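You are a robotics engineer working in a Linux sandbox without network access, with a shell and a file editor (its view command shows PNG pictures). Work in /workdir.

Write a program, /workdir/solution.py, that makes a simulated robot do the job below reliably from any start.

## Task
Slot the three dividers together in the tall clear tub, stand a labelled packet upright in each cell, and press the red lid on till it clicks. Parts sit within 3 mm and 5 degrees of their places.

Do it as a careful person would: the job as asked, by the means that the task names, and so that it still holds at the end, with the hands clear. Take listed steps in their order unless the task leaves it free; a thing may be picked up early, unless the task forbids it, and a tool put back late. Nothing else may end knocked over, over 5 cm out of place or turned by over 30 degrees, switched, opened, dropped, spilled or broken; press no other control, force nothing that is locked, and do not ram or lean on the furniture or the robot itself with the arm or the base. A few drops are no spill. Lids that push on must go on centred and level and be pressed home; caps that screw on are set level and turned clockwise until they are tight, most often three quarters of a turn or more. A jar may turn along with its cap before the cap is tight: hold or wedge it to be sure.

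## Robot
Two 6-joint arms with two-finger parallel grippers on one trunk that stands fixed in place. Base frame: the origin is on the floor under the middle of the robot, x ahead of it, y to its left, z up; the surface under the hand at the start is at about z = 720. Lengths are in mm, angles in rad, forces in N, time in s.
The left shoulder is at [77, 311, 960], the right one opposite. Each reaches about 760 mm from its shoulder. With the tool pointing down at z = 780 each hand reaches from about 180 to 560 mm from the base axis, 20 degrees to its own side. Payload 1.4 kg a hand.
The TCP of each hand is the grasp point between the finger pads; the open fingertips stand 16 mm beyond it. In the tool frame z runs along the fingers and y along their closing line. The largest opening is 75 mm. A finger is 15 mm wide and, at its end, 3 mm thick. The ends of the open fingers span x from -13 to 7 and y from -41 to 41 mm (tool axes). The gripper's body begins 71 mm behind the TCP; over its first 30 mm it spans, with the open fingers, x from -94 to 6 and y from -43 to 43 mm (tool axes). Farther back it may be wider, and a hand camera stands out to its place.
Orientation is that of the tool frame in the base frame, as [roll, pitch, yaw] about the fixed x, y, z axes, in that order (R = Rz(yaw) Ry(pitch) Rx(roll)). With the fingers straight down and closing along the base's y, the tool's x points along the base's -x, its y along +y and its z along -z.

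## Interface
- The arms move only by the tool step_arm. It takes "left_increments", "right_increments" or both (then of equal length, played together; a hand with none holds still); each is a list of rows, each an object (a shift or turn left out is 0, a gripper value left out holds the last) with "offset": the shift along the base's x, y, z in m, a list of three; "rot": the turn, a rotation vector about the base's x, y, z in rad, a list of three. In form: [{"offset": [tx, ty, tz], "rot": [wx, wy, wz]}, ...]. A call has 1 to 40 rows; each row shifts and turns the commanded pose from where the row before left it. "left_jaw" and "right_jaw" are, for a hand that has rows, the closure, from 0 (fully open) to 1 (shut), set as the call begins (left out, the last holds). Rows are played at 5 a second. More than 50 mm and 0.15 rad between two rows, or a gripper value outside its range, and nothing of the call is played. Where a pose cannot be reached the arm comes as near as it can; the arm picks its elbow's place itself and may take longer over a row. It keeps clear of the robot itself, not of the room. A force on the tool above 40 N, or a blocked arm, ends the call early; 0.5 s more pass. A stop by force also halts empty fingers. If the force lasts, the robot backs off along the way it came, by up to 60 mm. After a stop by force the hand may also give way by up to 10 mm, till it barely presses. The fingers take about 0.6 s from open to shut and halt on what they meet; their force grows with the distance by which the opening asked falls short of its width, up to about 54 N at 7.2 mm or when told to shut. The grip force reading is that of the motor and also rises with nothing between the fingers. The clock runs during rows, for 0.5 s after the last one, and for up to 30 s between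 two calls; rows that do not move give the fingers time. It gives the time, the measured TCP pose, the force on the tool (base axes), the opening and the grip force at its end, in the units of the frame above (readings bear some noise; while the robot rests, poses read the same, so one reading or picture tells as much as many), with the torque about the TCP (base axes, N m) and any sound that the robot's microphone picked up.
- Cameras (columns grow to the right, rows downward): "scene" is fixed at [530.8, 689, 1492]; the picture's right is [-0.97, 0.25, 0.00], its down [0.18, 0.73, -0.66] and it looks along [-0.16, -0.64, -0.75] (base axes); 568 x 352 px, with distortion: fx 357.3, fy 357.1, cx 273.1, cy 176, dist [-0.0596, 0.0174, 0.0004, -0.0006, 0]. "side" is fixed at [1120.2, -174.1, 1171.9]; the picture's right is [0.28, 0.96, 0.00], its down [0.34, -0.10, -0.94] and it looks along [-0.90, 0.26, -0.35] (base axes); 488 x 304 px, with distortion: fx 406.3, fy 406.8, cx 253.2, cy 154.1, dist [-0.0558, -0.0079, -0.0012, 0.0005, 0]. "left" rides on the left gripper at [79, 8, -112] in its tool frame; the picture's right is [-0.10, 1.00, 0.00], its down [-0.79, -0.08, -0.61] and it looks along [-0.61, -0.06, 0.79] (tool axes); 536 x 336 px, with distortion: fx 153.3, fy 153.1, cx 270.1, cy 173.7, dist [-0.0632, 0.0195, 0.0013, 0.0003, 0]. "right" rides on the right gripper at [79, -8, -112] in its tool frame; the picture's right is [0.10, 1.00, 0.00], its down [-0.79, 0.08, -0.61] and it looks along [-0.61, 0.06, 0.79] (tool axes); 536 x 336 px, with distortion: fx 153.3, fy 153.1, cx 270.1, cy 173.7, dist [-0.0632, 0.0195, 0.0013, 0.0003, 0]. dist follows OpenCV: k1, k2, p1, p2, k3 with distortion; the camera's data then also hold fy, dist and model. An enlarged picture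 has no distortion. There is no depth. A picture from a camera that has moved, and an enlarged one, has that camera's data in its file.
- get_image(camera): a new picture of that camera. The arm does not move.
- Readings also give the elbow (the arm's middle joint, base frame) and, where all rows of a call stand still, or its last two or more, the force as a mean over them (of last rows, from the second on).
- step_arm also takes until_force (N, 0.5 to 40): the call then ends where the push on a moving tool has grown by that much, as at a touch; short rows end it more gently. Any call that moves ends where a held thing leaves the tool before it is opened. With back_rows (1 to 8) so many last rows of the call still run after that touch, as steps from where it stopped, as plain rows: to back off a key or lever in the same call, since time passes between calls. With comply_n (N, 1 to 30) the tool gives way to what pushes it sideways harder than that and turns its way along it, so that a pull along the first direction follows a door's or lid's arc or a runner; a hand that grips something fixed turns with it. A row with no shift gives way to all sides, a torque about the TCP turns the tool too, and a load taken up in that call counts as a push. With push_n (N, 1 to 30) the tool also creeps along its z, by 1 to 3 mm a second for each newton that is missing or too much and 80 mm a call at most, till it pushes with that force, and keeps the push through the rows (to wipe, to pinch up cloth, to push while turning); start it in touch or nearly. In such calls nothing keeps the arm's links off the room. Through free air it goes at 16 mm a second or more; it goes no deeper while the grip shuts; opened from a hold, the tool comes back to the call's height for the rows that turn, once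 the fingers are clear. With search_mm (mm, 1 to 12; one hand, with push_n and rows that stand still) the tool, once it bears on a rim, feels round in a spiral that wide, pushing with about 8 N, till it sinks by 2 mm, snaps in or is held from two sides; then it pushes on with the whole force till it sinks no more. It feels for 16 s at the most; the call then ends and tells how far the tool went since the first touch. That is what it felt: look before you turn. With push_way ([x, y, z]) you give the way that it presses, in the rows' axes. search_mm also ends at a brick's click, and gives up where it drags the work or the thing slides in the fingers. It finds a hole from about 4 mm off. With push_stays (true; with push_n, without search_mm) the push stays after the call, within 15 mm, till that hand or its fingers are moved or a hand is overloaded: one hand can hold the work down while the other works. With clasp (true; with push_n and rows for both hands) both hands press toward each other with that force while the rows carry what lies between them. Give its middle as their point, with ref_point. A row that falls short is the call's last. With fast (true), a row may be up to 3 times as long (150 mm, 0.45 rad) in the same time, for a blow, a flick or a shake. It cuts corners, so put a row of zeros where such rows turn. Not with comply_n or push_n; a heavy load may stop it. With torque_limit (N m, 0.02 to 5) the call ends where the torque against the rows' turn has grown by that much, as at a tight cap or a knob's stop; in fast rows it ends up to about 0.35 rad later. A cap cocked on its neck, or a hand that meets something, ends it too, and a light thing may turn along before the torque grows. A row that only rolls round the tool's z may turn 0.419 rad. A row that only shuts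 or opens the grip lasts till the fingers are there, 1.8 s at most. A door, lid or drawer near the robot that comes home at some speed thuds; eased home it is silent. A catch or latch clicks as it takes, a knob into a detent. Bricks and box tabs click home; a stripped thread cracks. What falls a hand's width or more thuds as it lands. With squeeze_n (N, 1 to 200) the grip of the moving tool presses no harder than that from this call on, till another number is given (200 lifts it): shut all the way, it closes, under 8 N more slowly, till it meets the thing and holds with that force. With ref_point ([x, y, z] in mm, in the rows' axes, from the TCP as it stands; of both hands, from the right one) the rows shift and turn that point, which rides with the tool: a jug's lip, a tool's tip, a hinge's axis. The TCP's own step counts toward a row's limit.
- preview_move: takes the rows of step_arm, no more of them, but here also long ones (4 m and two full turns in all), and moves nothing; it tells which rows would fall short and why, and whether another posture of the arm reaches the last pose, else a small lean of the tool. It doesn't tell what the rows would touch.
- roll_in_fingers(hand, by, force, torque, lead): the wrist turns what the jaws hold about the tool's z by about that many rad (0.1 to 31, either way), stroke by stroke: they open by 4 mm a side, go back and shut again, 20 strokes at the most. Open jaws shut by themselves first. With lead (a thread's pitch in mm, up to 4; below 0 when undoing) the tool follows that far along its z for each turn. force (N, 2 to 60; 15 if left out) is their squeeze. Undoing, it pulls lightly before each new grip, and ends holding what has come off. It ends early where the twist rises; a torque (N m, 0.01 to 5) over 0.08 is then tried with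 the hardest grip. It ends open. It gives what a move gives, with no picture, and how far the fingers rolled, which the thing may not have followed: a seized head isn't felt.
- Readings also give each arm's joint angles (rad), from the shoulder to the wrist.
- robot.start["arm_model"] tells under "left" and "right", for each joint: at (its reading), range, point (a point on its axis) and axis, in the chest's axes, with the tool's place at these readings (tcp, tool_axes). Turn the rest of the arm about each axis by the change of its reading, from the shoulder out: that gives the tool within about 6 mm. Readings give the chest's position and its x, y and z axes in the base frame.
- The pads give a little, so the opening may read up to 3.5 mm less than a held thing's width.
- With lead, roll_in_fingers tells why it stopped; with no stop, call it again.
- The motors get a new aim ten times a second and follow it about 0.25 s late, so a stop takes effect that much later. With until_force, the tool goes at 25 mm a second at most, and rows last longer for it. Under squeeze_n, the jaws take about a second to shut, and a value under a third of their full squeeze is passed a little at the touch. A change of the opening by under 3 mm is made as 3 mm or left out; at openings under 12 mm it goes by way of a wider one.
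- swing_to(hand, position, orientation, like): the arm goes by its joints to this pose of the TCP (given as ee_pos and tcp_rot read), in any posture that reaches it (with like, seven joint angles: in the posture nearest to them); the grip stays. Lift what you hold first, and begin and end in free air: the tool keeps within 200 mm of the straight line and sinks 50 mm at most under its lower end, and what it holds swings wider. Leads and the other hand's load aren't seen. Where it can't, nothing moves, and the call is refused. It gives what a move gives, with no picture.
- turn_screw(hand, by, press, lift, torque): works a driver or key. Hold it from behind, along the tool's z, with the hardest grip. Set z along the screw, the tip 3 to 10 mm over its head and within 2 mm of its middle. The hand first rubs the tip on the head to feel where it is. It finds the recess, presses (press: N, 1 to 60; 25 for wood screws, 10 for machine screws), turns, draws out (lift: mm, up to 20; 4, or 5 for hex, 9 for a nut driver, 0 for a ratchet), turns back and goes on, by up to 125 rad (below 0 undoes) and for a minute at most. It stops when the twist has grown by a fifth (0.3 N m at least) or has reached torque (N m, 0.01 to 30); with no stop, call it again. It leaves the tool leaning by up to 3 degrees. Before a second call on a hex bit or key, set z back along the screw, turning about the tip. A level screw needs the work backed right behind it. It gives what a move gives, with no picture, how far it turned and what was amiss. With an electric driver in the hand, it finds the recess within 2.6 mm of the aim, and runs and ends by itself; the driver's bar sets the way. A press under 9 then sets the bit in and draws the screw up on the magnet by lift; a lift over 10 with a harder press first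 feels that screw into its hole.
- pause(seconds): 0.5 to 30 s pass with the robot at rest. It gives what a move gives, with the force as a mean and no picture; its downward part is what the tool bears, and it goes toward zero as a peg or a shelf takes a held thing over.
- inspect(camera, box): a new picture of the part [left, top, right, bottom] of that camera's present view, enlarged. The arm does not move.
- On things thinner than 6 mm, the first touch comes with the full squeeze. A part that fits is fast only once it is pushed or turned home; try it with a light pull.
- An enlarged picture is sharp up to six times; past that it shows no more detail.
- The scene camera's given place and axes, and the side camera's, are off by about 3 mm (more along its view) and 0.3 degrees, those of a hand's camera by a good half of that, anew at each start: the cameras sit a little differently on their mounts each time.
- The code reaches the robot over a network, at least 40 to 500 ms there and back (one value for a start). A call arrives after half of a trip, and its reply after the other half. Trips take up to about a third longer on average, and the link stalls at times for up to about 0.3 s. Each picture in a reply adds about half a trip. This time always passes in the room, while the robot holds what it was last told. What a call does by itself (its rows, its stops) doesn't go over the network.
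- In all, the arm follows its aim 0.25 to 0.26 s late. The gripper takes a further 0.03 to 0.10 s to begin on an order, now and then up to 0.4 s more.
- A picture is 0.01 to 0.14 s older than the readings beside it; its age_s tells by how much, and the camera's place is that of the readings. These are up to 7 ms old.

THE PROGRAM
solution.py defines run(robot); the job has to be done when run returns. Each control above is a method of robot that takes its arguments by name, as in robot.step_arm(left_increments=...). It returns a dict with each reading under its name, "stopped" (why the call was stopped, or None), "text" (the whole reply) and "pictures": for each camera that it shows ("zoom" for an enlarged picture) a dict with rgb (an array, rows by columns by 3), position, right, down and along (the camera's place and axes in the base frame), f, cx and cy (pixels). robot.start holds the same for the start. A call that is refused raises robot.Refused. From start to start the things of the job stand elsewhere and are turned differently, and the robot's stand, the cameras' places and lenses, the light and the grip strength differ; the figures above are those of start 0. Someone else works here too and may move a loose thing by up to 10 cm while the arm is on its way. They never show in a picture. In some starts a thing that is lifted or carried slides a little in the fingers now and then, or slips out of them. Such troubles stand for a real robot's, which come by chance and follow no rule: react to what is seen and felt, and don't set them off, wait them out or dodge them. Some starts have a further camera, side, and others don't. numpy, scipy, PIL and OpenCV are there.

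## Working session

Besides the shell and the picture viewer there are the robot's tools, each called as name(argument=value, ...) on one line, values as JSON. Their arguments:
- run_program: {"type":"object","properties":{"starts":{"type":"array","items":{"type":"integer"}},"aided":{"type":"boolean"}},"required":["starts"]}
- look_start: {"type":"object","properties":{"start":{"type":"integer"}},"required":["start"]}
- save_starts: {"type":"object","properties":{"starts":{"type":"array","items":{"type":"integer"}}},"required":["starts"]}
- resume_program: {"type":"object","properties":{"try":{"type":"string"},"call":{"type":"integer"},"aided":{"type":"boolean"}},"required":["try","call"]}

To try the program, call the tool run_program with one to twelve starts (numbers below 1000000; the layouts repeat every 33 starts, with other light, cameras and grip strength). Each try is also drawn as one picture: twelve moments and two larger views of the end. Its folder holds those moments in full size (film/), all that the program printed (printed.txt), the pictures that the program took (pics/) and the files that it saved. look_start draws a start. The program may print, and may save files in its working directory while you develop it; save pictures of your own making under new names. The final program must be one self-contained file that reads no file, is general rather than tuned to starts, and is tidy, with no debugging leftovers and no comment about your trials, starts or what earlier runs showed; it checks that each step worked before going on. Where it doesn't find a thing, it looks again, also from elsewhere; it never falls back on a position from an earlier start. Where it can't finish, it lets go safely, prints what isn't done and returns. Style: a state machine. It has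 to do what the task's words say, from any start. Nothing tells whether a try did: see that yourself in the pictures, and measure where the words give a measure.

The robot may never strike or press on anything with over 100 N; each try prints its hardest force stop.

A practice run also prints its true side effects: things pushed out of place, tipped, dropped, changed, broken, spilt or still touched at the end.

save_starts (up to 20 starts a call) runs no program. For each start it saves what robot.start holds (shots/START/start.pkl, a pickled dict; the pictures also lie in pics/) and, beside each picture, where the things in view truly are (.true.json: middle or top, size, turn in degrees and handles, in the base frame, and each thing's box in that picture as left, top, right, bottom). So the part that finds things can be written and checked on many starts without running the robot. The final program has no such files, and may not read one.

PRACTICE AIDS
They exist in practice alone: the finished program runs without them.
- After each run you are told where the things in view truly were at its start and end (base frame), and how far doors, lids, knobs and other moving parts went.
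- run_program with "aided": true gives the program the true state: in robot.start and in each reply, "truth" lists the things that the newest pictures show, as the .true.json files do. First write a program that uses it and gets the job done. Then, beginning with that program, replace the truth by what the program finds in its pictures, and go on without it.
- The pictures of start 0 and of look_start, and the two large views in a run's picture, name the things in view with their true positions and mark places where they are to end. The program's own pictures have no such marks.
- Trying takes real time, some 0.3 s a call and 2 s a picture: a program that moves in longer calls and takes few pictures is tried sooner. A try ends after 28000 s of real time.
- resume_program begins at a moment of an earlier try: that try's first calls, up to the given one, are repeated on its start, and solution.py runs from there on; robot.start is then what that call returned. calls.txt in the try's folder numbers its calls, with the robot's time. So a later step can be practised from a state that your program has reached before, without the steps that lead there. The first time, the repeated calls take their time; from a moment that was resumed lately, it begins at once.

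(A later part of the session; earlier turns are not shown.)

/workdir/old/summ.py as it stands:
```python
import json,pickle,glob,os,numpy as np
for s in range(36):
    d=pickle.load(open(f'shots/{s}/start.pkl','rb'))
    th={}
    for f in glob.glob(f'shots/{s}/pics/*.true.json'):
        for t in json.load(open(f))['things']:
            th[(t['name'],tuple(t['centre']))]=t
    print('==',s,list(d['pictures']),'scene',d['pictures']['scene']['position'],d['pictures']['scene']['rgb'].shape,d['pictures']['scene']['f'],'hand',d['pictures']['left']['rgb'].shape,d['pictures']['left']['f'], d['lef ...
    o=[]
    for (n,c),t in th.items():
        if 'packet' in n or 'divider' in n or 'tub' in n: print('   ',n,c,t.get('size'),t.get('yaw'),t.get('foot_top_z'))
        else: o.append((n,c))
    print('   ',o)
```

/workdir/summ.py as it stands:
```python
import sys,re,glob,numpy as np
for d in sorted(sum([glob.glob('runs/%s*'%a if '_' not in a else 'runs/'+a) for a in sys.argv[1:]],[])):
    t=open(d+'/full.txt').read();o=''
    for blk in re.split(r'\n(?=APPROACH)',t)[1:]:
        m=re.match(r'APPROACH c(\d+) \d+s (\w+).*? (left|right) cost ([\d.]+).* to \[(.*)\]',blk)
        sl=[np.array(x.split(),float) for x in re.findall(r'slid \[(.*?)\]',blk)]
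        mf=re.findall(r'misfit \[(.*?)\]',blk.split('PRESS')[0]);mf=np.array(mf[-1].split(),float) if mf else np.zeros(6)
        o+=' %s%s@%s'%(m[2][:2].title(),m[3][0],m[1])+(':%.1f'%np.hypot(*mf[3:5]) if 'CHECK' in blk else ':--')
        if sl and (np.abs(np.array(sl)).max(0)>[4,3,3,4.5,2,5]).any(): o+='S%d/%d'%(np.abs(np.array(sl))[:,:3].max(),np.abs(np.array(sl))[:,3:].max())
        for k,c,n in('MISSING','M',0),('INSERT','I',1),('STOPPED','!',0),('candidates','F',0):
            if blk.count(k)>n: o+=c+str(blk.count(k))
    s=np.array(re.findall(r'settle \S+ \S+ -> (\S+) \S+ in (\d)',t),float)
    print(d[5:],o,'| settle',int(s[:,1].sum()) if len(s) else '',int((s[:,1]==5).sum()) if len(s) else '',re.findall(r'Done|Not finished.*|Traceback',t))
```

run_program(starts=[11,12,13,14,15,16,17,18,19,20,22,23])

```text
start 11: the program ran to its end; ended at 1051 s after 539 calls; force stops 0; side effects: none; picture: runs/017_start11/film.png
truly, at the start (base frame, mm): tall clear tub middle [466.0, -37.0, 770.0], turned -110.0 degrees; short divider middle [437.0, 122.0, 766.0], turned 0.0 degrees; long divider middle [437.0, 150.0, 766.0], turned 0.0 degrees; long divider middle [437.0, 94.0, 766.0], turned 0.0 degrees; yellow label packet middle [315.0, -131.0, 764.0], turned -153.0 degrees; yellow label packet middle [322.0, 19.0, 764.0], turned 149.0 degrees; yellow label packet middle [329.0, -309.0, 764.0], turned 127.0 degrees; yellow label packet middle [429.0, -267.0, 764.0], turned 61.0 degrees; yellow label packet middle [472.0, -192.0, 764.0], turned -155.0 degrees; yellow label packet middle [338.0, -230.0, 764.0], turned -166.0 degrees; red tub lid middle [403.0, 365.0, 736.0], turned -132.0 degrees; divider rest middle [437.0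, 122.0, 734.0], turned -90.0 degrees; flour scoop middle [600.0, -180.0, 736.0], turned -86.0 degrees; kitchen scale tare button middle [674.0, -65.0, 739.0], slid to -0.0 (shut 0.0, open 2.0); small zip bag middle [582.0, 82.0, 722.0]; small zip bag middle [580.0, 192.0, 722.0]
truly, at the end (base frame, mm): tall clear tub middle [468.0, -39.0, 770.0], turned -110.0 degrees; short divider middle [468.0, -39.0, 756.0], turned -19.0 degrees; long divider middle [450.0, -33.0, 756.0], turned -110.0 degrees; long divider middle [486.0, -45.0, 756.0], turned 70.0 degrees; yellow label packet middle [417.0, -59.0, 768.0], turned -110.0 degrees; yellow label packet middle [491.0, -86.0, 768.0], turned -110.0 degrees; yellow label packet middle [443.0, 8.0, 768.0], turned -110.0 degrees; yellow label packet middle [479.0, -6.0, 768.0], turned 70.0 degrees; yellow label packet middle [516.0, -19.0, 768.0], turned -109.0 degrees; yellow label packet middle [455.0, -72.0, 768.0], turned -110.0 degrees; red tub lid middle [468.0, -39.0, 827.0], turned 70.0 degrees; divider rest middle [437.0, 122.0, 734.0], turned -90.0 degrees; small zip bag middle [585.0, 302.0, 722.0]
truly, parts that move: kitchen scale tare button slides from 0 (shut) to 2 (open) mm: -0 at the start, -0 to -0 on the way, -0 at the end
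PRESS c520 1001s
   TEXT 532 heard: snap
Done.
END c539 1036s

start 12: the program ran to its end; ended at 886 s after 587 calls; force stops 0; side effects: none; picture: runs/017_start12/film.png
truly, at the start (base frame, mm): tall clear tub middle [549.0, -18.0, 770.0], turned -101.0 degrees; short divider middle [525.0, 149.0, 766.0], turned 2.0 degrees; long divider middle [524.0, 177.0, 766.0], turned 2.0 degrees; long divider middle [526.0, 121.0, 766.0], turned 2.0 degrees; yellow label packet middle [409.0, 129.0, 764.0], turned 169.0 degrees; yellow label packet middle [426.0, -136.0, 764.0], turned -12.0 degrees; yellow label packet middle [503.0, -172.0, 764.0], turned -136.0 degrees; yellow label packet middle [408.0, 56.0, 764.0], turned -101.0 degrees; yellow label packet middle [425.0, -211.0, 764.0], turned -12.0 degrees; yellow label packet middle [437.0, -31.0, 764.0], turned -72.0 degrees; red tub lid middle [581.0, 285.0, 738.0], turned -7.0 degrees
truly, at the end (base frame, mm): tall clear tub middle [537.0, 20.0, 770.0], turned -165.0 degrees; short divider middle [537.0, 20.0, 756.0], turned -75.0 degrees; long divider middle [531.0, 39.0, 756.0], turned 15.0 degrees; long divider middle [543.0, 0.0, 756.0], turned 15.0 degrees; yellow label packet middle [493.0, 48.0, 768.0], turned -166.0 degrees; yellow label packet middle [581.0, -8.0, 768.0], turned 15.0 degrees; yellow label packet middle [501.0, 11.0, 768.0], turned -165.0 degrees; yellow label packet middle [571.0, 29.0, 768.0], turned 14.0 degrees; yellow label packet middle [512.0, -25.0, 768.0], turned 15.0 degrees; yellow label packet middle [561.0, 67.0, 768.0], turned 15.0 degrees; red tub lid middle [537.0, 20.0, 827.0], turned 15.0 degrees; divider rest middle [525.0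, 149.0, 734.0], turned -88.0 degrees
truly, parts that move: kitchen scale tare button slides from 0 (shut) to 2 (open) mm: -0 at the start, -0 to -0 on the way, -0 at the end
PRESS c572 898s
   TEXT 580 heard: snap
Done.
END c587 920s

start 13: the program ran to its end; ended at 849 s after 547 calls; force stops 0; side effects: none; picture: runs/017_start13/film.png
truly, at the start (base frame, mm): tall clear tub middle [490.0, -85.0, 770.0], turned -90.0 degrees; short divider middle [570.0, 81.0, 766.0], turned 14.0 degrees; long divider middle [563.0, 108.0, 766.0], turned 14.0 degrees; long divider middle [577.0, 54.0, 766.0], turned 14.0 degrees; yellow label packet middle [375.0, -232.0, 764.0], turned 127.0 degrees; yellow label packet middle [505.0, -222.0, 764.0], turned 170.0 degrees; yellow label packet middle [374.0, -37.0, 764.0], turned 175.0 degrees; yellow label packet middle [469.0, -317.0, 764.0], turned -30.0 degrees; yellow label packet middle [358.0, -328.0, 764.0], turned 154.0 degrees; yellow label packet middle [370.0, -121.0, 764.0], turned 82.0 degrees; red tub lid middle [500.0, 275.0, 736.0], turned -19.0 degrees; divider rest middle [570.0, 81.0, 734.0], turned -76.0 degrees
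truly, at the end (base frame, mm): tall clear tub middle [490.0, -88.0, 770.0], turned -91.0 degrees; short divider middle [490.0, -88.0, 756.0], turned -1.0 degrees; long divider middle [471.0, -88.0, 756.0], turned -91.0 degrees; long divider middle [510.0, -89.0, 756.0], turned -91.0 degrees; yellow label packet middle [491.0, -124.0, 768.0], turned -91.0 degrees; yellow label packet middle [529.0, -124.0, 768.0], turned -91.0 degrees; yellow label packet middle [492.0, -54.0, 768.0], turned -90.0 degrees; yellow label packet middle [449.0, -124.0, 768.0], turned 89.0 degrees; yellow label packet middle [529.0, -54.0, 768.0], turned -91.0 degrees; yellow label packet middle [452.0, -53.0, 768.0], turned 89.0 degrees; red tub lid middle [490.0, -88.0, 827.0], turned -91.0 degrees
truly, parts that move: kitchen scale tare button slides from 0 (shut) to 2 (open) mm: -0 at the start, -0 to -0 on the way, -0 at the end
PRESS c527 858s
   TEXT 541 heard: snap
Done.
END c547 890s

start 14: the program ran to its end; ended at 912 s after 655 calls; force stops 0; side effects: none; picture: runs/017_start14/film.png
truly, at the start (base frame, mm): tall clear tub middle [528.0, -144.0, 770.0], turned -100.0 degrees; short divider middle [523.0, 37.0, 766.0], turned 22.0 degrees; long divider middle [513.0, 63.0, 766.0], turned 22.0 degrees; long divider middle [533.0, 11.0, 766.0], turned 22.0 degrees; yellow label packet middle [410.0, -144.0, 764.0], turned 64.0 degrees; yellow label packet middle [396.0, 11.0, 764.0], turned -124.0 degrees; yellow label packet middle [565.0, -298.0, 764.0], turned -48.0 degrees; yellow label packet middle [456.0, -368.0, 764.0], turned -79.0 degrees; yellow label packet middle [399.0, -371.0, 764.0], turned -96.0 degrees; yellow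 label packet middle [441.0, -290.0, 764.0], turned 49.0 degrees; red tub lid middle [568.0, 249.0, 736.0], turned -106.0 degrees; divider rest middle [523.0, 37.0, 734.0], turned -68.0 degrees; small zip bag middle [680.0, 92.0, 722.0]; small zip bag middle [685.0, 202.0, 722.0]; small zip bag middle [682.0, -18.0, 722.0]
truly, at the end (base frame, mm): tall clear tub middle [526.0, -137.0, 770.0], turned -100.0 degrees; short divider middle [526.0, -137.0, 756.0], turned -10.0 degrees; long divider middle [546.0, -140.0, 756.0], turned 80.0 degrees; long divider middle [507.0, -133.0, 756.0], turned 80.0 degrees; yellow label packet middle [494.0, -96.0, 768.0], turned 80.0 degrees; yellow label packet middle [531.0, -102.0, 768.0], turned -100.0 degrees; yellow label packet middle [572.0, -111.0, 768.0], turned 81.0 degrees; yellow label packet middle [557.0, -180.0, 768.0], turned 80.0 degrees; yellow label packet middle [519.0, -172.0, 768.0], turned 80.0 degrees; yellow label packet middle [480.0, -167.0, 768.0], turned 80.0 degrees; red tub lid middle [526.0, -137.0, 827.0], turned -100.0 degrees
truly, parts that move: kitchen scale tare button slides from 0 (shut) to 2 (open) mm: -0 at the start, -0 to -0 on the way, -0 at the end
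PRESS c639 954s
   TEXT 649 heard: snap
Done.
END c655 974s

start 15: the program ran to its end; ended at 774 s after 576 calls; force stops 0; side effects: none; picture: runs/017_start15/film.png
truly, at the start (base frame, mm): tall clear tub middle [440.0, -85.0, 770.0], turned -90.0 degrees; short divider middle [502.0, 53.0, 766.0], turned -8.0 degrees; long divider middle [506.0, 81.0, 766.0], turned -8.0 degrees; long divider middle [498.0, 25.0, 766.0], turned -8.0 degrees; yellow label packet middle [321.0, -239.0, 764.0], turned -101.0 degrees; yellow label packet middle [310.0, -361.0, 764.0], turned -17.0 degrees; yellow label packet middle [492.0, -210.0, 764.0], turned 72.0 degrees; yellow label packet middle [386.0, -273.0, 764.0], turned -99.0 degrees; yellow label packet middle [312.0, -48.0, 764.0], turned -96.0 degrees; yellow label packet middle [458.0, -294.0, 764.0], turned 171.0 degrees; red tub lid middle [512.0, 246.0, 738.0], turned 79.0 degrees; small zip bag middle [592.0, 251.0, 722.0]; clear tub middle [651.0, 539.0, 747.0], turned -90.0 degrees
truly, at the end (base frame, mm): tall clear tub middle [442.0, -88.0, 770.0], turned -90.0 degrees; short divider middle [442.0, -89.0, 756.0], turned 0.0 degrees; long divider middle [423.0, -89.0, 756.0], turned -90.0 degrees; long divider middle [461.0, -88.0, 756.0], turned 90.0 degrees; yellow label packet middle [402.0, -53.0, 768.0], turned -90.0 degrees; yellow label packet middle [443.0, -126.0, 768.0], turned 90.0 degrees; yellow label packet middle [481.0, -52.0, 768.0], turned 91.0 degrees; yellow label packet middle [442.0, -54.0, 768.0], turned -90.0 degrees; yellow label packet middle [404.0, -125.0, 768.0], turned -90.0 degrees; yellow label packet middle [482.0, -125.0, 768.0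], turned -90.0 degrees; red tub lid middle [442.0, -88.0, 827.0], turned -89.0 degrees; small zip bag middle [592.0, 251.0, 722.0]; flour scoop middle [600.0, -230.0, 736.0], turned -86.0 degrees
truly, parts that move: kitchen scale tare button slides from 0 (shut) to 2 (open) mm: -0 at the start, -0 to -0 on the way, -0 at the end
PRESS c559 860s
   TEXT 570 heard: snap
Done.
END c576 889s

start 16: the program ran to its end; ended at 896 s after 523 calls; force stops 0; side effects: none; picture: runs/017_start16/film.png
truly, at the start (base frame, mm): tall clear tub middle [480.0, -172.0, 770.0], turned -87.0 degrees; short divider middle [423.0, 0.0, 766.0], turned -6.0 degrees; long divider middle [426.0, 28.0, 766.0], turned -6.0 degrees; long divider middle [420.0, -28.0, 766.0], turned -6.0 degrees; yellow label packet middle [360.0, -110.0, 764.0], turned -99.0 degrees; yellow label packet middle [407.0, -387.0, 764.0], turned -93.0 degrees; yellow label packet middle [609.0, -38.0, 767.0], turned -61.0 degrees; yellow label packet middle [480.0, -353.0, 764.0], turned -116.0 degrees; yellow label packet middle [374.0, -241.0, 764.0], turned 103.0 degrees; yellow label packet middle [534.0, -381.0, 764.0], turned 88.0 degrees; red tub lid middle [477.0, 174.0, 736.0], turned -170.0 degrees; divider rest middle [423.0, 0.0, 734.0], turned -96.0 degrees
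truly, at the end (base frame, mm): tall clear tub middle [480.0, -171.0, 770.0], turned -87.0 degrees; short divider middle [480.0, -171.0, 756.0], turned 3.0 degrees; long divider middle [461.0, -171.0, 756.0], turned 93.0 degrees; long divider middle [500.0, -169.0, 756.0], turned 93.0 degrees; yellow label packet middle [479.0, -136.0, 768.0], turned -87.0 degrees; yellow label packet middle [444.0, -210.0, 768.0], turned -87.0 degrees; yellow label packet middle [441.0, -137.0, 768.0], turned -87.0 degrees; yellow label packet middle [483.0, -207.0, 768.0], turned -87.0 degrees; yellow label packet middle [522.0, -206.0, 768.0], turned 93.0 degrees; yellow label packet middle [517.0, -134.0, 768.0], turned -87.0 degrees; red tub lid middle [480.0, -171.0, 827.0], turned -87.0 degrees
truly, parts that move: kitchen scale tare button slides from 0 (shut) to 2 (open) mm: -0 at the start, -0 to -0 on the way, -0 at the end
PRESS c509 888s
   TEXT 517 heard: snap
Done.
END c523 912s

start 17: the program ran to its end; ended at 333 s after 233 calls; force stops 0; side effects: tub long1 is still touched; picture: runs/017_start17/film.png
truly, at the start (base frame, mm): tall clear tub middle [520.0, -92.0, 770.0], turned -93.0 degrees; short divider middle [415.0, 55.0, 766.0], turned -3.0 degrees; long divider middle [417.0, 83.0, 766.0], turned -3.0 degrees; long divider middle [414.0, 27.0, 766.0], turned -3.0 degrees; yellow label packet middle [462.0, -346.0, 764.0], turned 163.0 degrees; yellow label packet middle [380.0, -90.0, 764.0], turned -18.0 degrees; yellow label packet middle [414.0, -290.0, 764.0], turned 176.0 degrees; yellow label packet middle [386.0, -171.0, 764.0], turned -40.0 degrees; yellow label packet middle [504.0, -216.0, 764.0], turned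 -61.0 degrees; yellow label packet middle [562.0, -309.0, 764.0], turned 89.0 degrees; red tub lid middle [507.0, 248.0, 736.0], turned 100.0 degrees; flour scoop middle [650.0, -230.0, 736.0], turned -86.0 degrees; divider rest middle [415.0, 55.0, 734.0], turned -93.0 degrees
truly, at the end (base frame, mm): tall clear tub middle [557.0, -76.0, 788.0], turned -178.0 degrees; short divider middle [554.0, -75.0, 774.0], turned 92.0 degrees; long divider middle [417.0, 83.0, 766.0], turned -3.0 degrees; long divider middle [577.0, -93.0, 839.0], turned 1.0 degrees; yellow label packet middle [462.0, -346.0, 764.0], turned 163.0 degrees; yellow label packet middle [380.0, -90.0, 764.0], turned -18.0 degrees; yellow label packet middle [414.0, -290.0, 764.0], turned 176.0 degrees; yellow label packet middle [386.0, -171.0, 764.0], turned -40.0 degrees; yellow label packet middle [504.0, -216.0, 764.0], turned -61.0 degrees; yellow label packet middle [562.0, -309.0, 764.0], turned 89.0 degrees; red tub lid middle [507.0, 248.0, 736.0], turned 100.0 degrees; kitchen scale tare button middle [724.0, -115.0, 739.0], slid to -0.0 (shut 0.0, open 2.0); small zip bag middle [633.0, 34.0, 722.0]; flour scoop middle [650.0, -230.0, 736.0], turned -86.0 degrees; kitchen scale middle [810.0, -60.0, 729.0], turned -90.0 degrees; divider rest middle [415.0, 55.0, 734.0], turned -93.0 degrees
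truly, parts that move: kitchen scale tare button slides from 0 (shut) to 2 (open) mm: -0 at the start, -0 to -0 on the way, -0 at the end
FOLLOW_TUB c233 453s
Not finished: tub gone
END c233 453s

start 18: the program ran to its end; ended at 805 s after 520 calls; force stops 0; side effects: none; picture: runs/017_start18/film.png
truly, at the start (base frame, mm): tall clear tub middle [467.0, -73.0, 770.0], turned -106.0 degrees; short divider middle [505.0, 97.0, 766.0], turned 36.0 degrees; long divider middle [489.0, 120.0, 766.0], turned 36.0 degrees; long divider middle [521.0, 74.0, 766.0], turned 36.0 degrees; yellow label packet middle [366.0, -225.0, 764.0], turned 50.0 degrees; yellow label packet middle [380.0, -311.0, 764.0], turned -177.0 degrees; yellow label packet middle [454.0, -312.0, 764.0], turned -1.0 degrees; yellow label packet middle [321.0, -18.0, 764.0], turned -156.0 degrees; yellow label packet middle [505.0, -217.0, 764.0], turned 42.0 degrees; yellow label packet middle [324.0, -147.0, 764.0], turned -131.0 degrees; red tub lid middle [414.0, 303.0, 736.0], turned -163.0 degrees; flour scoop middle [600.0, -230.0, 736.0], turned -86.0 degrees; small zip bag middle [585.0, 252.0, 722.0]; divider rest middle [505.0, 97.0, 734.0], turned -54.0 degrees
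truly, at the end (base frame, mm): tall clear tub middle [469.0, -73.0, 770.0], turned -106.0 degrees; short divider middle [469.0, -73.0, 756.0], turned -17.0 degrees; long divider middle [488.0, -78.0, 756.0], turned 74.0 degrees; long divider middle [450.0, -67.0, 756.0], turned 74.0 degrees; yellow label packet middle [478.0, -38.0, 768.0], turned 72.0 degrees; yellow label packet middle [422.0, -97.0, 768.0], turned -106.0 degrees; yellow label packet middle [497.0, -117.0, 768.0], turned 74.0 degrees; yellow label packet middle [459.0, -108.0, 768.0], turned -106.0 degrees; yellow label packet middle [517.0, -50.0, 768.0], turned 74.0 degrees; yellow label packet middle [441.0, -28.0, 768.0], turned -106.0 degrees; red tub lid middle [469.0, -73.0, 827.0], turned 74.0 degrees; small zip bag middle [585.0, 252.0, 722.0]; flour scoop middle [600.0, -230.0, 736.0], turned -86.0 degrees; divider rest middle [503.0, 99.0, 736.0], turned -55.0 degrees
truly, parts that move: kitchen scale tare button slides from 0 (shut) to 2 (open) mm: -0 at the start, -0 to -0 on the way, -0 at the end
PRESS c500 832s
   TEXT 514 heard: snap
Done.
END c520 866s

start 19: the program ran to its end; ended at 849 s after 507 calls; force stops 1, the hardest at 40 N; side effects: tub packet3 is still touched; picture: runs/017_start19/film.png
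truly, at the start (base frame, mm): tall clear tub middle [516.0, -188.0, 770.0], turned 103.0 degrees; short divider middle [509.0, -38.0, 766.0], turned 3.0 degrees; long divider middle [507.0, -10.0, 766.0], turned 3.0 degrees; long divider middle [510.0, -66.0, 766.0], turned 3.0 degrees; yellow label packet middle [373.0, -293.0, 764.0], turned 5.0 degrees; yellow label packet middle [390.0, -154.0, 764.0], turned -21.0 degrees; yellow label packet middle [433.0, -357.0, 764.0], turned -173.0 degrees; yellow label packet middle [403.0, -431.0, 764.0], turned -65.0 degrees; yellow label packet middle [573.0, -359.0, 764.0], turned 94.0 degrees; yellow label packet middle [521.0, -347.0, 764.0], turned -69.0 degrees; red tub lid middle [514.0, 118.0, 737.0], turned -71.0 degrees; divider rest middle [509.0, -38.0, 734.0], turned -87.0 degrees; flour scoop middle [650.0, -330.0, 736.0], turned -86.0 degrees
truly, at the end (base frame, mm): tall clear tub middle [559.0, -180.0, 770.0], turned 111.0 degrees; short divider middle [559.0, -181.0, 756.0], turned 21.0 degrees; long divider middle [541.0, -187.0, 756.0], turned -69.0 degrees; long divider middle [577.0, -174.0, 756.0], turned 111.0 degrees; yellow label packet middle [534.0, -227.0, 768.0], turned 110.0 degrees; yellow label packet middle [509.0, -163.0, 768.0], turned -69.0 degrees; yellow label packet middle [433.0, -357.0, 764.0], turned -173.0 degrees; yellow label packet middle [596.0, -202.0, 877.0], turned 108.0 degrees; yellow label packet middle [545.0, -148.0, 768.0], turned -68.0 degrees; yellow label packet middle [572.0, -214.0, 768.0], turned -70.0 degrees; red tub lid middle [514.0, 118.0, 737.0], turned -71.0 degrees; kitchen scale tare button middle [724.0, -215.0, 739.0], slid to -0.0 (shut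 0.0, open 2.0); flour scoop middle [650.0, -330.0, 736.0], turned -86.0 degrees; small zip bag middle [633.0, -68.0, 722.0]; divider rest middle [509.0, -40.0, 734.0], turned -87.0 degrees; kitchen scale middle [810.0, -160.0, 729.0], turned -90.0 degrees
truly, parts that move: kitchen scale tare button slides from 0 (shut) to 2 (open) mm: -0 at the start, -0 to -0 on the way, -0 at the end
RECOVER c502 885s
Not finished: stopped
END c507 894s

start 20: the program ran to its end; ended at 769 s after 514 calls; force stops 0; side effects: none; picture: runs/017_start20/film.png
truly, at the start (base frame, mm): tall clear tub middle [450.0, -55.0, 770.0], turned -87.0 degrees; short divider middle [527.0, 119.0, 766.0], turned -34.0 degrees; long divider middle [542.0, 143.0, 766.0], turned -34.0 degrees; long divider middle [511.0, 96.0, 766.0], turned -34.0 degrees; yellow label packet middle [334.0, -194.0, 764.0], turned 84.0 degrees; yellow label packet middle [321.0, -120.0, 764.0], turned 0.0 degrees; yellow label packet middle [413.0, -206.0, 764.0], turned -121.0 degrees; yellow label packet middle [523.0, -201.0, 764.0], turned -72.0 degrees; yellow label packet middle [314.0, 42.0, 764.0], turned 125.0 degrees; yellow label packet middle [467.0, -288.0, 764.0], turned 68.0 degrees; red tub lid middle [422.0, 304.0, 736.0], turned 6.0 degrees; flour scoop middle [600.0, -180.0, 736.0], turned -86.0 degrees; divider rest middle [527.0, 119.0, 734.0], turned -124.0 degrees; small zip bag middle [582.0, 82.0, 722.0]; small zip bag middle [585.0, 302.0, 722.0]; kitchen scale tare button middle [674.0, -65.0, 739.0], slid to -0.0 (shut 0.0, open 2.0)
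truly, at the end (base frame, mm): tall clear tub middle [448.0, -55.0, 770.0], turned -87.0 degrees; short divider middle [448.0, -55.0, 756.0], turned 3.0 degrees; long divider middle [468.0, -54.0, 756.0], turned -87.0 degrees; long divider middle [429.0, -56.0, 756.0], turned -87.0 degrees; yellow label packet middle [446.0, -20.0, 768.0], turned 93.0 degrees; yellow label packet middle [411.0, -92.0, 768.0], turned 93.0 degrees; yellow label packet middle [449.0, -90.0, 768.0], turned -87.0 degrees; yellow label packet middle [486.0, -18.0, 768.0], turned 92.0 degrees; yellow label packet middle [489.0, -88.0, 768.0], turned 93.0 degrees; yellow label packet middle [407.0, -23.0, 768.0], turned 93.0 degrees; red tub lid middle [448.0, -55.0, 827.0], turned -87.0 degrees; small zip bag middle [585.0, 302.0, 722.0]; divider rest middle [527.0, 119.0, 737.0], turned -125.0 degrees
truly, parts that move: kitchen scale tare button slides from 0 (shut) to 2 (open) mm: -0 at the start, -0 to -0 on the way, -0 at the end
PRESS c497 828s
   TEXT 508 heard: snap
Done.
END c514 858s

start 22: the program ran to its end; ended at 750 s after 522 calls; force stops 0; side effects: none; picture: runs/017_start22/film.png
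truly, at the start (base frame, mm): tall clear tub middle [366.0, -73.0, 770.0], turned -9.0 degrees; short divider middle [469.0, 67.0, 766.0], turned -12.0 degrees; long divider middle [475.0, 95.0, 766.0], turned -12.0 degrees; long divider middle [463.0, 40.0, 766.0], turned -12.0 degrees; yellow label packet middle [382.0, -244.0, 764.0], turned -108.0 degrees; yellow label packet middle [315.0, -201.0, 764.0], turned -92.0 degrees; yellow label packet middle [556.0, -89.0, 764.0], turned -89.0 degrees; yellow label packet middle [343.0, -321.0, 764.0], turned 131.0 degrees; yellow label packet middle [476.0, -265.0, 764.0], turned -166.0 degrees; yellow label packet middle [471.0, -342.0, 764.0], turned 86.0 degrees; red tub lid middle [485.0, 280.0, 737.0], turned -68.0 degrees; divider rest middle [469.0, 67.0, 734.0], turned -102.0 degrees; flour scoop middle [600.0, -230.0, 736.0], turned -86.0 degrees; small zip bag middle [582.0, 32.0, 722.0]; small zip bag middle [592.0, 249.0, 722.0]; kitchen scale tare button middle [674.0, -115.0, 739.0], slid to -0.0 (shut 0.0, open 2.0)
truly, at the end (base frame, mm): tall clear tub middle [367.0, -74.0, 770.0], turned -8.0 degrees; short divider middle [367.0, -75.0, 756.0], turned -98.0 degrees; long divider middle [370.0, -56.0, 756.0], turned -8.0 degrees; long divider middle [364.0, -95.0, 756.0], turned -8.0 degrees; yellow label packet middle [408.0, -40.0, 768.0], turned 172.0 degrees; yellow label packet middle [330.0, -67.0, 768.0], turned 172.0 degrees; yellow label packet middle [403.0, -80.0, 768.0], turned 172.0 degrees; yellow label packet middle [325.0, -107.0, 768.0], turned 172.0 degrees; yellow label packet middle [336.0, -31.0, 768.0], turned 172.0 degrees; yellow label packet middle [396.0, -116.0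, 768.0], turned 172.0 degrees; red tub lid middle [367.0, -74.0, 827.0], turned -8.0 degrees; small zip bag middle [592.0, 249.0, 722.0]; flour scoop middle [600.0, -230.0, 736.0], turned -86.0 degrees; divider rest middle [469.0, 67.0, 734.0], turned -102.0 degrees
truly, parts that move: kitchen scale tare button slides from 0 (shut) to 2 (open) mm: -0 at the start, -0 to -0 on the way, -0 at the end
PRESS c503 790s
   TEXT 515 heard: snap
Done.
END c522 824s

start 23: the program ran to its end; ended at 1002 s after 647 calls; force stops 0; side effects: none; picture: runs/017_start23/film.png
truly, at the start (base frame, mm): tall clear tub middle [515.0, -189.0, 770.0], turned -99.0 degrees; short divider middle [476.0, -49.0, 766.0], turned -3.0 degrees; long divider middle [478.0, -21.0, 766.0], turned -3.0 degrees; long divider middle [475.0, -77.0, 766.0], turned -3.0 degrees; yellow label packet middle [396.0, -315.0, 764.0], turned -28.0 degrees; yellow label packet middle [414.0, -414.0, 764.0], turned -135.0 degrees; yellow label packet middle [396.0, -150.0, 764.0], turned 159.0 degrees; yellow label packet middle [495.0, -409.0, 764.0], turned 47.0 degrees; yellow label packet middle [606.0, -417.0, 764.0], turned 92.0 degrees; yellow label packet middle [597.0, -333.0, 764.0], turned -8.0 degrees; red tub lid middle [556.0, 140.0, 737.0], turned 144.0 degrees
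truly, at the end (base frame, mm): tall clear tub middle [520.0, -185.0, 770.0], turned -97.0 degrees; short divider middle [521.0, -185.0, 756.0], turned -7.0 degrees; long divider middle [541.0, -187.0, 756.0], turned 83.0 degrees; long divider middle [501.0, -183.0, 756.0], turned 83.0 degrees; yellow label packet middle [517.0, -221.0, 768.0], turned 83.0 degrees; yellow label packet middle [525.0, -149.0, 768.0], turned -97.0 degrees; yellow label packet middle [486.0, -144.0, 768.0], turned -97.0 degrees; yellow label packet middle [478.0, -215.0, 768.0], turned 83.0 degrees; yellow label packet middle [563.0, -155.0, 768.0], turned -96.0 degrees; yellow label packet middle [555.0, -225.0, 768.0], turned 83.0 degrees; red tub lid middle [520.0, -185.0, 827.0], turned -97.0 degrees
truly, parts that move: kitchen scale tare button slides from 0 (shut) to 2 (open) mm: -0 at the start, -0 to -0 on the way, -0 at the end
PRESS c633 1009s
   TEXT 641 heard: snap
Done.
END c647 1029s
```

```bash
cd /workdir; python3 summ.py 017
```

```text
017_start11  Shl@66:0.5 Lor@105:0.1 Lol@150:0.4 Par@197:0.4S0/14 Par@240:1.5 Par@283:0.8 Par@320:0.9S2/8 Par@362:0.5 Par@408:1.0 Lil@454:0.2 | settle 73 4 ['Done']
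017_start12  Tur@66:2.5 Shl@106:0.3 Lol@155:0.4 Lol@197:0.5 Par@236:1.3 Pal@285:0.6 Par@330:1.7S1/5 Pal@375:1.0 Pal@424:0.4S5/2 Par@482:1.1 Lil@529:0.4 | settle 85 7 ['Done']
017_start13  Shl@66:0.5 Lol@110:0.3M1 Lol@152:0.3 Par@194:0.7 Par@241:1.4 Par@284:0.8 Par@327:0.9 Par@371:0.8 Par@424:1.3 Lil@473:0.3 | settle 84 5 ['Done']
017_start14  Shr@66:0.6M1 Lor@105:0.0 Lor@147:0.2 Par@196:0.4 Par@238:1.2 Par@279:0.2 Par@319:1.3 Par@374:1.3 Par@422:1.8 Lil@479:1.5 Lir@520:4.6S3/2I2 Lir@599:0.4 | settle 107 6 ['Done']
017_start15  Shl@66:0.4 Lol@109:0.4 Lor@162:0.3 Par@207:1.4S3/2 Par@257:0.7 Par@306:0.7 Par@353:0.8S2/6 Par@401:0.9 Par@449:0.9 Lil@502:0.4 | settle 101 7 ['Done']
017_start16  Shr@67:0.3 Lor@109:0.3 Lor@146:0.1S0/5 Par@187:1.1 Par@229:0.7 Par@274:0.8 Par@313:0.9 Par@360:1.6 Pal@413:0.7M1 Lir@459:0.2 | settle 68 2 ['Done']
017_start17  Tur@66:1.6 Shr@103:0.7 Lor@146:--S11/9M2I2 | settle 40 4 ['Not finished: tub gone']
017_start18  Shl@66:0.6 Lor@107:0.1 Lor@149:0.3 Par@188:0.4 Par@226:0.7 Par@267:0.8 Par@308:0.8 Par@356:0.7 Par@410:1.5 Lil@455:0.4 | settle 68 2 ['Done']
017_start19  Shr@66:0.8 Lor@108:0.2 Lor@154:0.4S5/8 Par@199:0.6 Par@247:0.3 Par@297:1.3 Par@351:0.9S3/8 Par@419:--!1 | settle 115 10 ['Not finished: stopped']
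017_start20  Shl@67:0.7 Lol@108:0.4M1 Lol@148:0.1 Par@185:1.8 Par@229:0.9 Par@271:1.3 Par@317:1.4 Par@356:0.8 Par@408:0.4 Lil@452:0.3 | settle 63 4 ['Done']
017_start22  Shl@66:0.5M1 Lol@108:0.3 Lol@149:0.5 Par@187:2.2 Par@231:0.9 Par@276:0.4 Par@323:0.9 Par@368:1.9 Par@417:1.0 Lil@460:0.2 | settle 64 1 ['Done']
017_start23  Shr@66:0.7S7/1 Lor@135:0.5 Lor@180:0.5 Par@218:1.0 Par@273:0.8 Par@336:0.1 Par@384:0.6 Par@436:0.6 Par@496:1.1 Lil@547:1.6 Lir@582:0.2 | settle 132 11 ['Done']
```

```bash
cd /workdir && wc -l src/*.py dev/*.py && cat src/a_base.py src/b_shapes.py
```

```text
   74 src/a_base.py
  157 src/b_shapes.py
  299 src/c_vision.py
   85 src/d_kin.py
  181 src/e_arm.py
  195 src/f_world.py
  186 src/g_plan.py
  268 src/h_job.py
   19 dev/dbg.py
    2 dev/env.py
   29 dev/exp0.py
   22 dev/exp1.py
   90 dev/hook.py
   34 dev/kin0.py
   32 dev/replay.py
    4 dev/state.py
   15 dev/x1.py
 1692 total
import math
from collections import Counter, namedtuple
from functools import lru_cache
from itertools import product

import cv2
import numpy as np
from scipy.linalg import block_diag
from scipy.optimize import linear_sum_assignment
from scipy.spatial import ConvexHull
from scipy.spatial.transform import Rotation

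# ---------------------------------------------------------------- rigid motions (mm, rad)

DEG = math.pi / 180


def rot(vector):
    return cv2.Rodrigues(np.array(vector, float))[0]


def rotvec(R):
    return Rotation.from_matrix(R).as_rotvec()


def pose(R, p):
    T = np.eye(4)
    T[:3, :3], T[:3, 3] = R, p
    return T


def shift(x=0.0, y=0.0, z=0.0):
    return pose(np.eye(3), (x, y, z))


def turn(x=0.0, y=0.0, z=0.0):
    return pose(rot((x, y, z)), (0, 0, 0))


def inv(T):
    return pose(T[:3, :3].T, -T[:3, :3].T @ T[:3, 3])


def apply(T, points):
    return np.asarray(points, float) @ T[:3, :3].T + T[:3, 3]


def twist(T):
    return np.r_[rotvec(T[:3, :3]), T[:3, 3]]


def untwist(x):
    return pose(rot(x[:3]), x[3:])


def yaw_of(T):
    return math.atan2(T[1, 0], T[0, 0])


def tilt_of(T):
    return math.acos(np.clip(T[2, 2], -1, 1))


def upright(x, y, z, yaw):
    return shift(x, y, z) @ turn(z=yaw)


def norm(v):
    return np.linalg.norm(v, axis=-1)


def wrap(angle, period=2 * math.pi):
    return (angle + period / 2) % period - period / 2


# ---------------------------------------------------------------- shapes

class Solid:
    """A convex body, for sight lines and clearances."""

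    def __init__(self, points):
        hull = ConvexHull(np.array(points, float))
        self.points = hull.points[hull.vertices]
        self.planes = np.unique(np.round(hull.equations, 5), axis=0)

    def gap(self, points):
        return (points @ self.planes[:, :3].T + self.planes[:, 3]).max(-1)


def hidden(solids, eye, points, margin):
    """Which points the solids, grown by margin, hide from the eye."""
    result = np.zeros(len(points), bool)
    for solid in solids:
        near = solid.planes[:, :3] @ eye + solid.planes[:, 3] - margin
        rate = solid.planes[:, :3] @ (points - eye).T + 1e-9
        t = -near[:, None] / rate
        result |= np.where(rate < 0, t, 0).max(0).clip(0) < np.where(rate > 0, t, 1).min(0).clip(None, 1)
    return result


def box(x, y, z):
    return Solid(list(product(x, y, z)))


def loft(rings, step):
    """Edges of the body through rings of corners, each counter-clockwise as seen from the next.

    Each row is a short piece of edge: middle, half its run, and the normals of its two faces.
    """
    rings = np.array(rings, float)
    along = np.roll(rings, -1, 1) - rings
    sides = np.cross(along[:-1] + along[1:], np.diff(rings, axis=0))
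    cap = np.cross(rings[0], np.roll(rings[0], -1, 0)).sum(0) * np.ones_like(rings[:1])
    faces = np.concatenate([-cap, sides, cap])
    faces /= norm(faces)[..., None]
    rows = []
    for k, i in product(range(len(rings)), range(rings.shape[1])):
        edges = [(along[k, i], faces[k, i], faces[k + 1, i])]
        if k + 1 < len(rings):
            run = rings[k + 1, i] - rings[k, i]
            if np.cross(faces[k + 1, i - 1], faces[k + 1, i]) @ run > 0:
                edges.append((run, faces[k + 1, i - 1], faces[k + 1, i]))
        for run, first, second in edges:
            n = max(1, round(norm(run) / step))
            rows += [[rings[k, i] + run * (j + 0.5) / n, run / (2 * n), first, second] for j in range(n)]
    return np.array(rows)


def rounded(length, width, radius, z):
    angles = np.arange(4)[:, None] * math.pi / 2 + np.linspace(0, math.pi / 2, 4)
    signs = np.array([[1, 1], [-1, 1], [-1, -1], [1, -1]])
    return [(sx * (length / 2 - radius) + radius * math.cos(a), sy * (width / 2 - radius) + radius * math.sin(a), z)
            for (sx, sy), arc in zip(signs, angles) for a in arc]


def plate(outline, thickness, step):
    """Edges of an upright plate whose (x, z) outline runs counter-clockwise."""
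    return loft([[(x, y, z) for x, z in outline] for y in (thickness / 2, -thickness / 2)], step)


def moved(T, edges):
    edges = edges @ T[:3, :3].T
    edges[:, 0] += T[:3, 3]
    return edges


def centred(length, width, top, bottom=0):
    return box((-length / 2, length / 2), (-width / 2, width / 2), (bottom, top))


def walls(length, width, top):
    """Points all over the upright sides of a box."""
    ring = [(x, s * width / 2) for s in (-1, 1) for x in np.linspace(-length / 2, length / 2, 2 + length // 6)]
    ring += [(s * length / 2, y) for s in (-1, 1) for y in np.linspace(-width / 2, width / 2, 2 + width // 6)[1:-1]]
    return np.array([(x, y, z) for x, y in ring for z in np.arange(top, max(0, top - 60), -18)])


class Shape:
    """A part: its edges, the colour channel in which it outshines its ground, what it hides, and its skin.

    Its origin is the middle of its foot and x its length; half a turn about z leaves it the same.
    """

    def __init__(self, name, size, edges, channel, contrast, opaque, skin):
        self.name, (self.length, self.width, self.height) = name, size
        self.edges, self.channel, self.contrast = np.concatenate(edges), channel, contrast
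        self.bulk, self.opaque, self.skin = centred(*size), opaque, np.concatenate(skin)


TABLE = 720
FLOOR, RIB_TOP, RIM, CHANNEL, REST_TOP = 4.3, 79, 99.7, 19.5, 29
HALF_TURNS = np.array([np.eye(4), turn(z=math.pi)])


def tub_shape():
    edges, ribs = [loft([rounded(142, 116, 5.7, 0), rounded(146, 120, 7.7, 3.7), rounded(146, 120, 7.7, RIM)], 7)], []
    section = [(2.3, FLOOR), (5.2, FLOOR), (5.2, RIB_TOP), (2.3, RIB_TOP - 5)]
    rib = plate(section, 5, 7)
    channels = [shift(y=54.5)] + [shift(67.5, y) @ turn(z=math.pi / 2) for y in (-CHANNEL, CHANNEL)]
    for side, channel, cheek in product(HALF_TURNS, channels, HALF_TURNS):
        T = side @ channel @ cheek
        edges.append(moved(T, rib[rib[:, 0, 2] > FLOOR + 1]))
        ribs.append(Solid(apply(T, [(x, y, z) for x, z in section for y in (-2.5, 2.5)])))
    return Shape("tub", (146, 120, 100), edges, "pale", 8, ribs, [walls(142, 116, RIM)] + [r.points for r in ribs])


def divider_shape(name, length, lower_slots, upper_slots):
    def side(slots):
        notch = [(-4, 0), (-2.1, 3), (-2.1, 32), (2.1, 32), (2.1, 3), (4, 0)]
        return ([(3 - length / 2, 0)] + [(s + x, z) for s in slots for x, z in notch]
                + [(length / 2 - 3, 0), (length / 2, 3)])

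    outline = side(lower_slots) + [(-x, 64 - z) for x, z in side(upper_slots)]
    return Shape(name, (length, 3, 64), [plate(outline, 3, 6)], "pale", 20,
                 [Solid([(x, y, z) for x, z in outline for y in (-1.5, 1.5)])], [walls(length, 3, 64)])


def packet_shape(fullness):
    corners = np.array([(-17.3, -9.5, 49.5), (17.3, -9.5, 49.5), (17.3, -2.7, 67.6), (-17.3, -2.7, 67.6)])
    label = loft(np.array([corners + (0, 0.02, 0), corners]) * (1, fullness, 1), 4)
    section = (9, 0), (12, 20), (11.5, 38), (9.5, 49.5), (1.1, 72)
    pouch = Solid([(x, s * y, z) for x in (-26, 26) for s in (-fullness, fullness) for y, z in section])
    return Shape("packet", (58, 25, 88), [moved(T, label) for T in HALF_TURNS], "yellow", 25,
                 [pouch, centred(52, 1, 84, 50)], [walls(58, 3, 88), walls(58, 25, 50)])


def lid_shape():
    slab = [rounded(153.7, 127.7, 10.7, 0), rounded(153.7, 127.7, 10.7, 11), rounded(151.5, 125.5, 9.6, 12.1)]
    return Shape("lid", (154, 128, 32), [loft(slab, 7)], "red", 15,
                 [Solid(np.concatenate(slab)), centred(70, 14, 32)], [walls(154, 128, 12), walls(70, 14, 32)])


TUB, PACKET, PINCHED_PACKET, LID = tub_shape(), packet_shape(1), packet_shape(0.9), lid_shape()
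SHORT = divider_shape("short divider", 112, [], [-CHANNEL, CHANNEL])
LONG = divider_shape("long divider", 138, [0], [])
RACKED = [(SHORT, shift(z=14)), (LONG, shift(0, -28, 14)), (LONG, shift(0, 28, 14))]
SEATS = {SHORT: [upright(0, 0, FLOOR, math.pi / 2)],
         LONG: [shift(0, y, FLOOR) for y in (-CHANNEL, CHANNEL)],
         PACKET: [shift(x, y, FLOOR) for x in (-35.75, 35.75) for y in (-39, 0, 39)],
         LID: [shift(z=RIM - 8.6)]}


def rest_shape(dividers):
    """The wooden rest, known by the dividers (shape, pose) that stand in it."""
    wood = [centred(110, 80, 14)] + [box((-50, 50), (y - 8.3, y + 8.3), (14, REST_TOP)) for y in (-28, 0, 28)]
    return Shape("divider rest", (138, 80, 78), [LONG.edges[:0]] + [moved(T, shape.edges) for shape, T in dividers],
                 "pale", 20, wood + [Solid(apply(T, shape.opaque[0].points)) for shape, T in dividers],
                 [walls(110, 80, REST_TOP)])


REST = rest_shape([])
```

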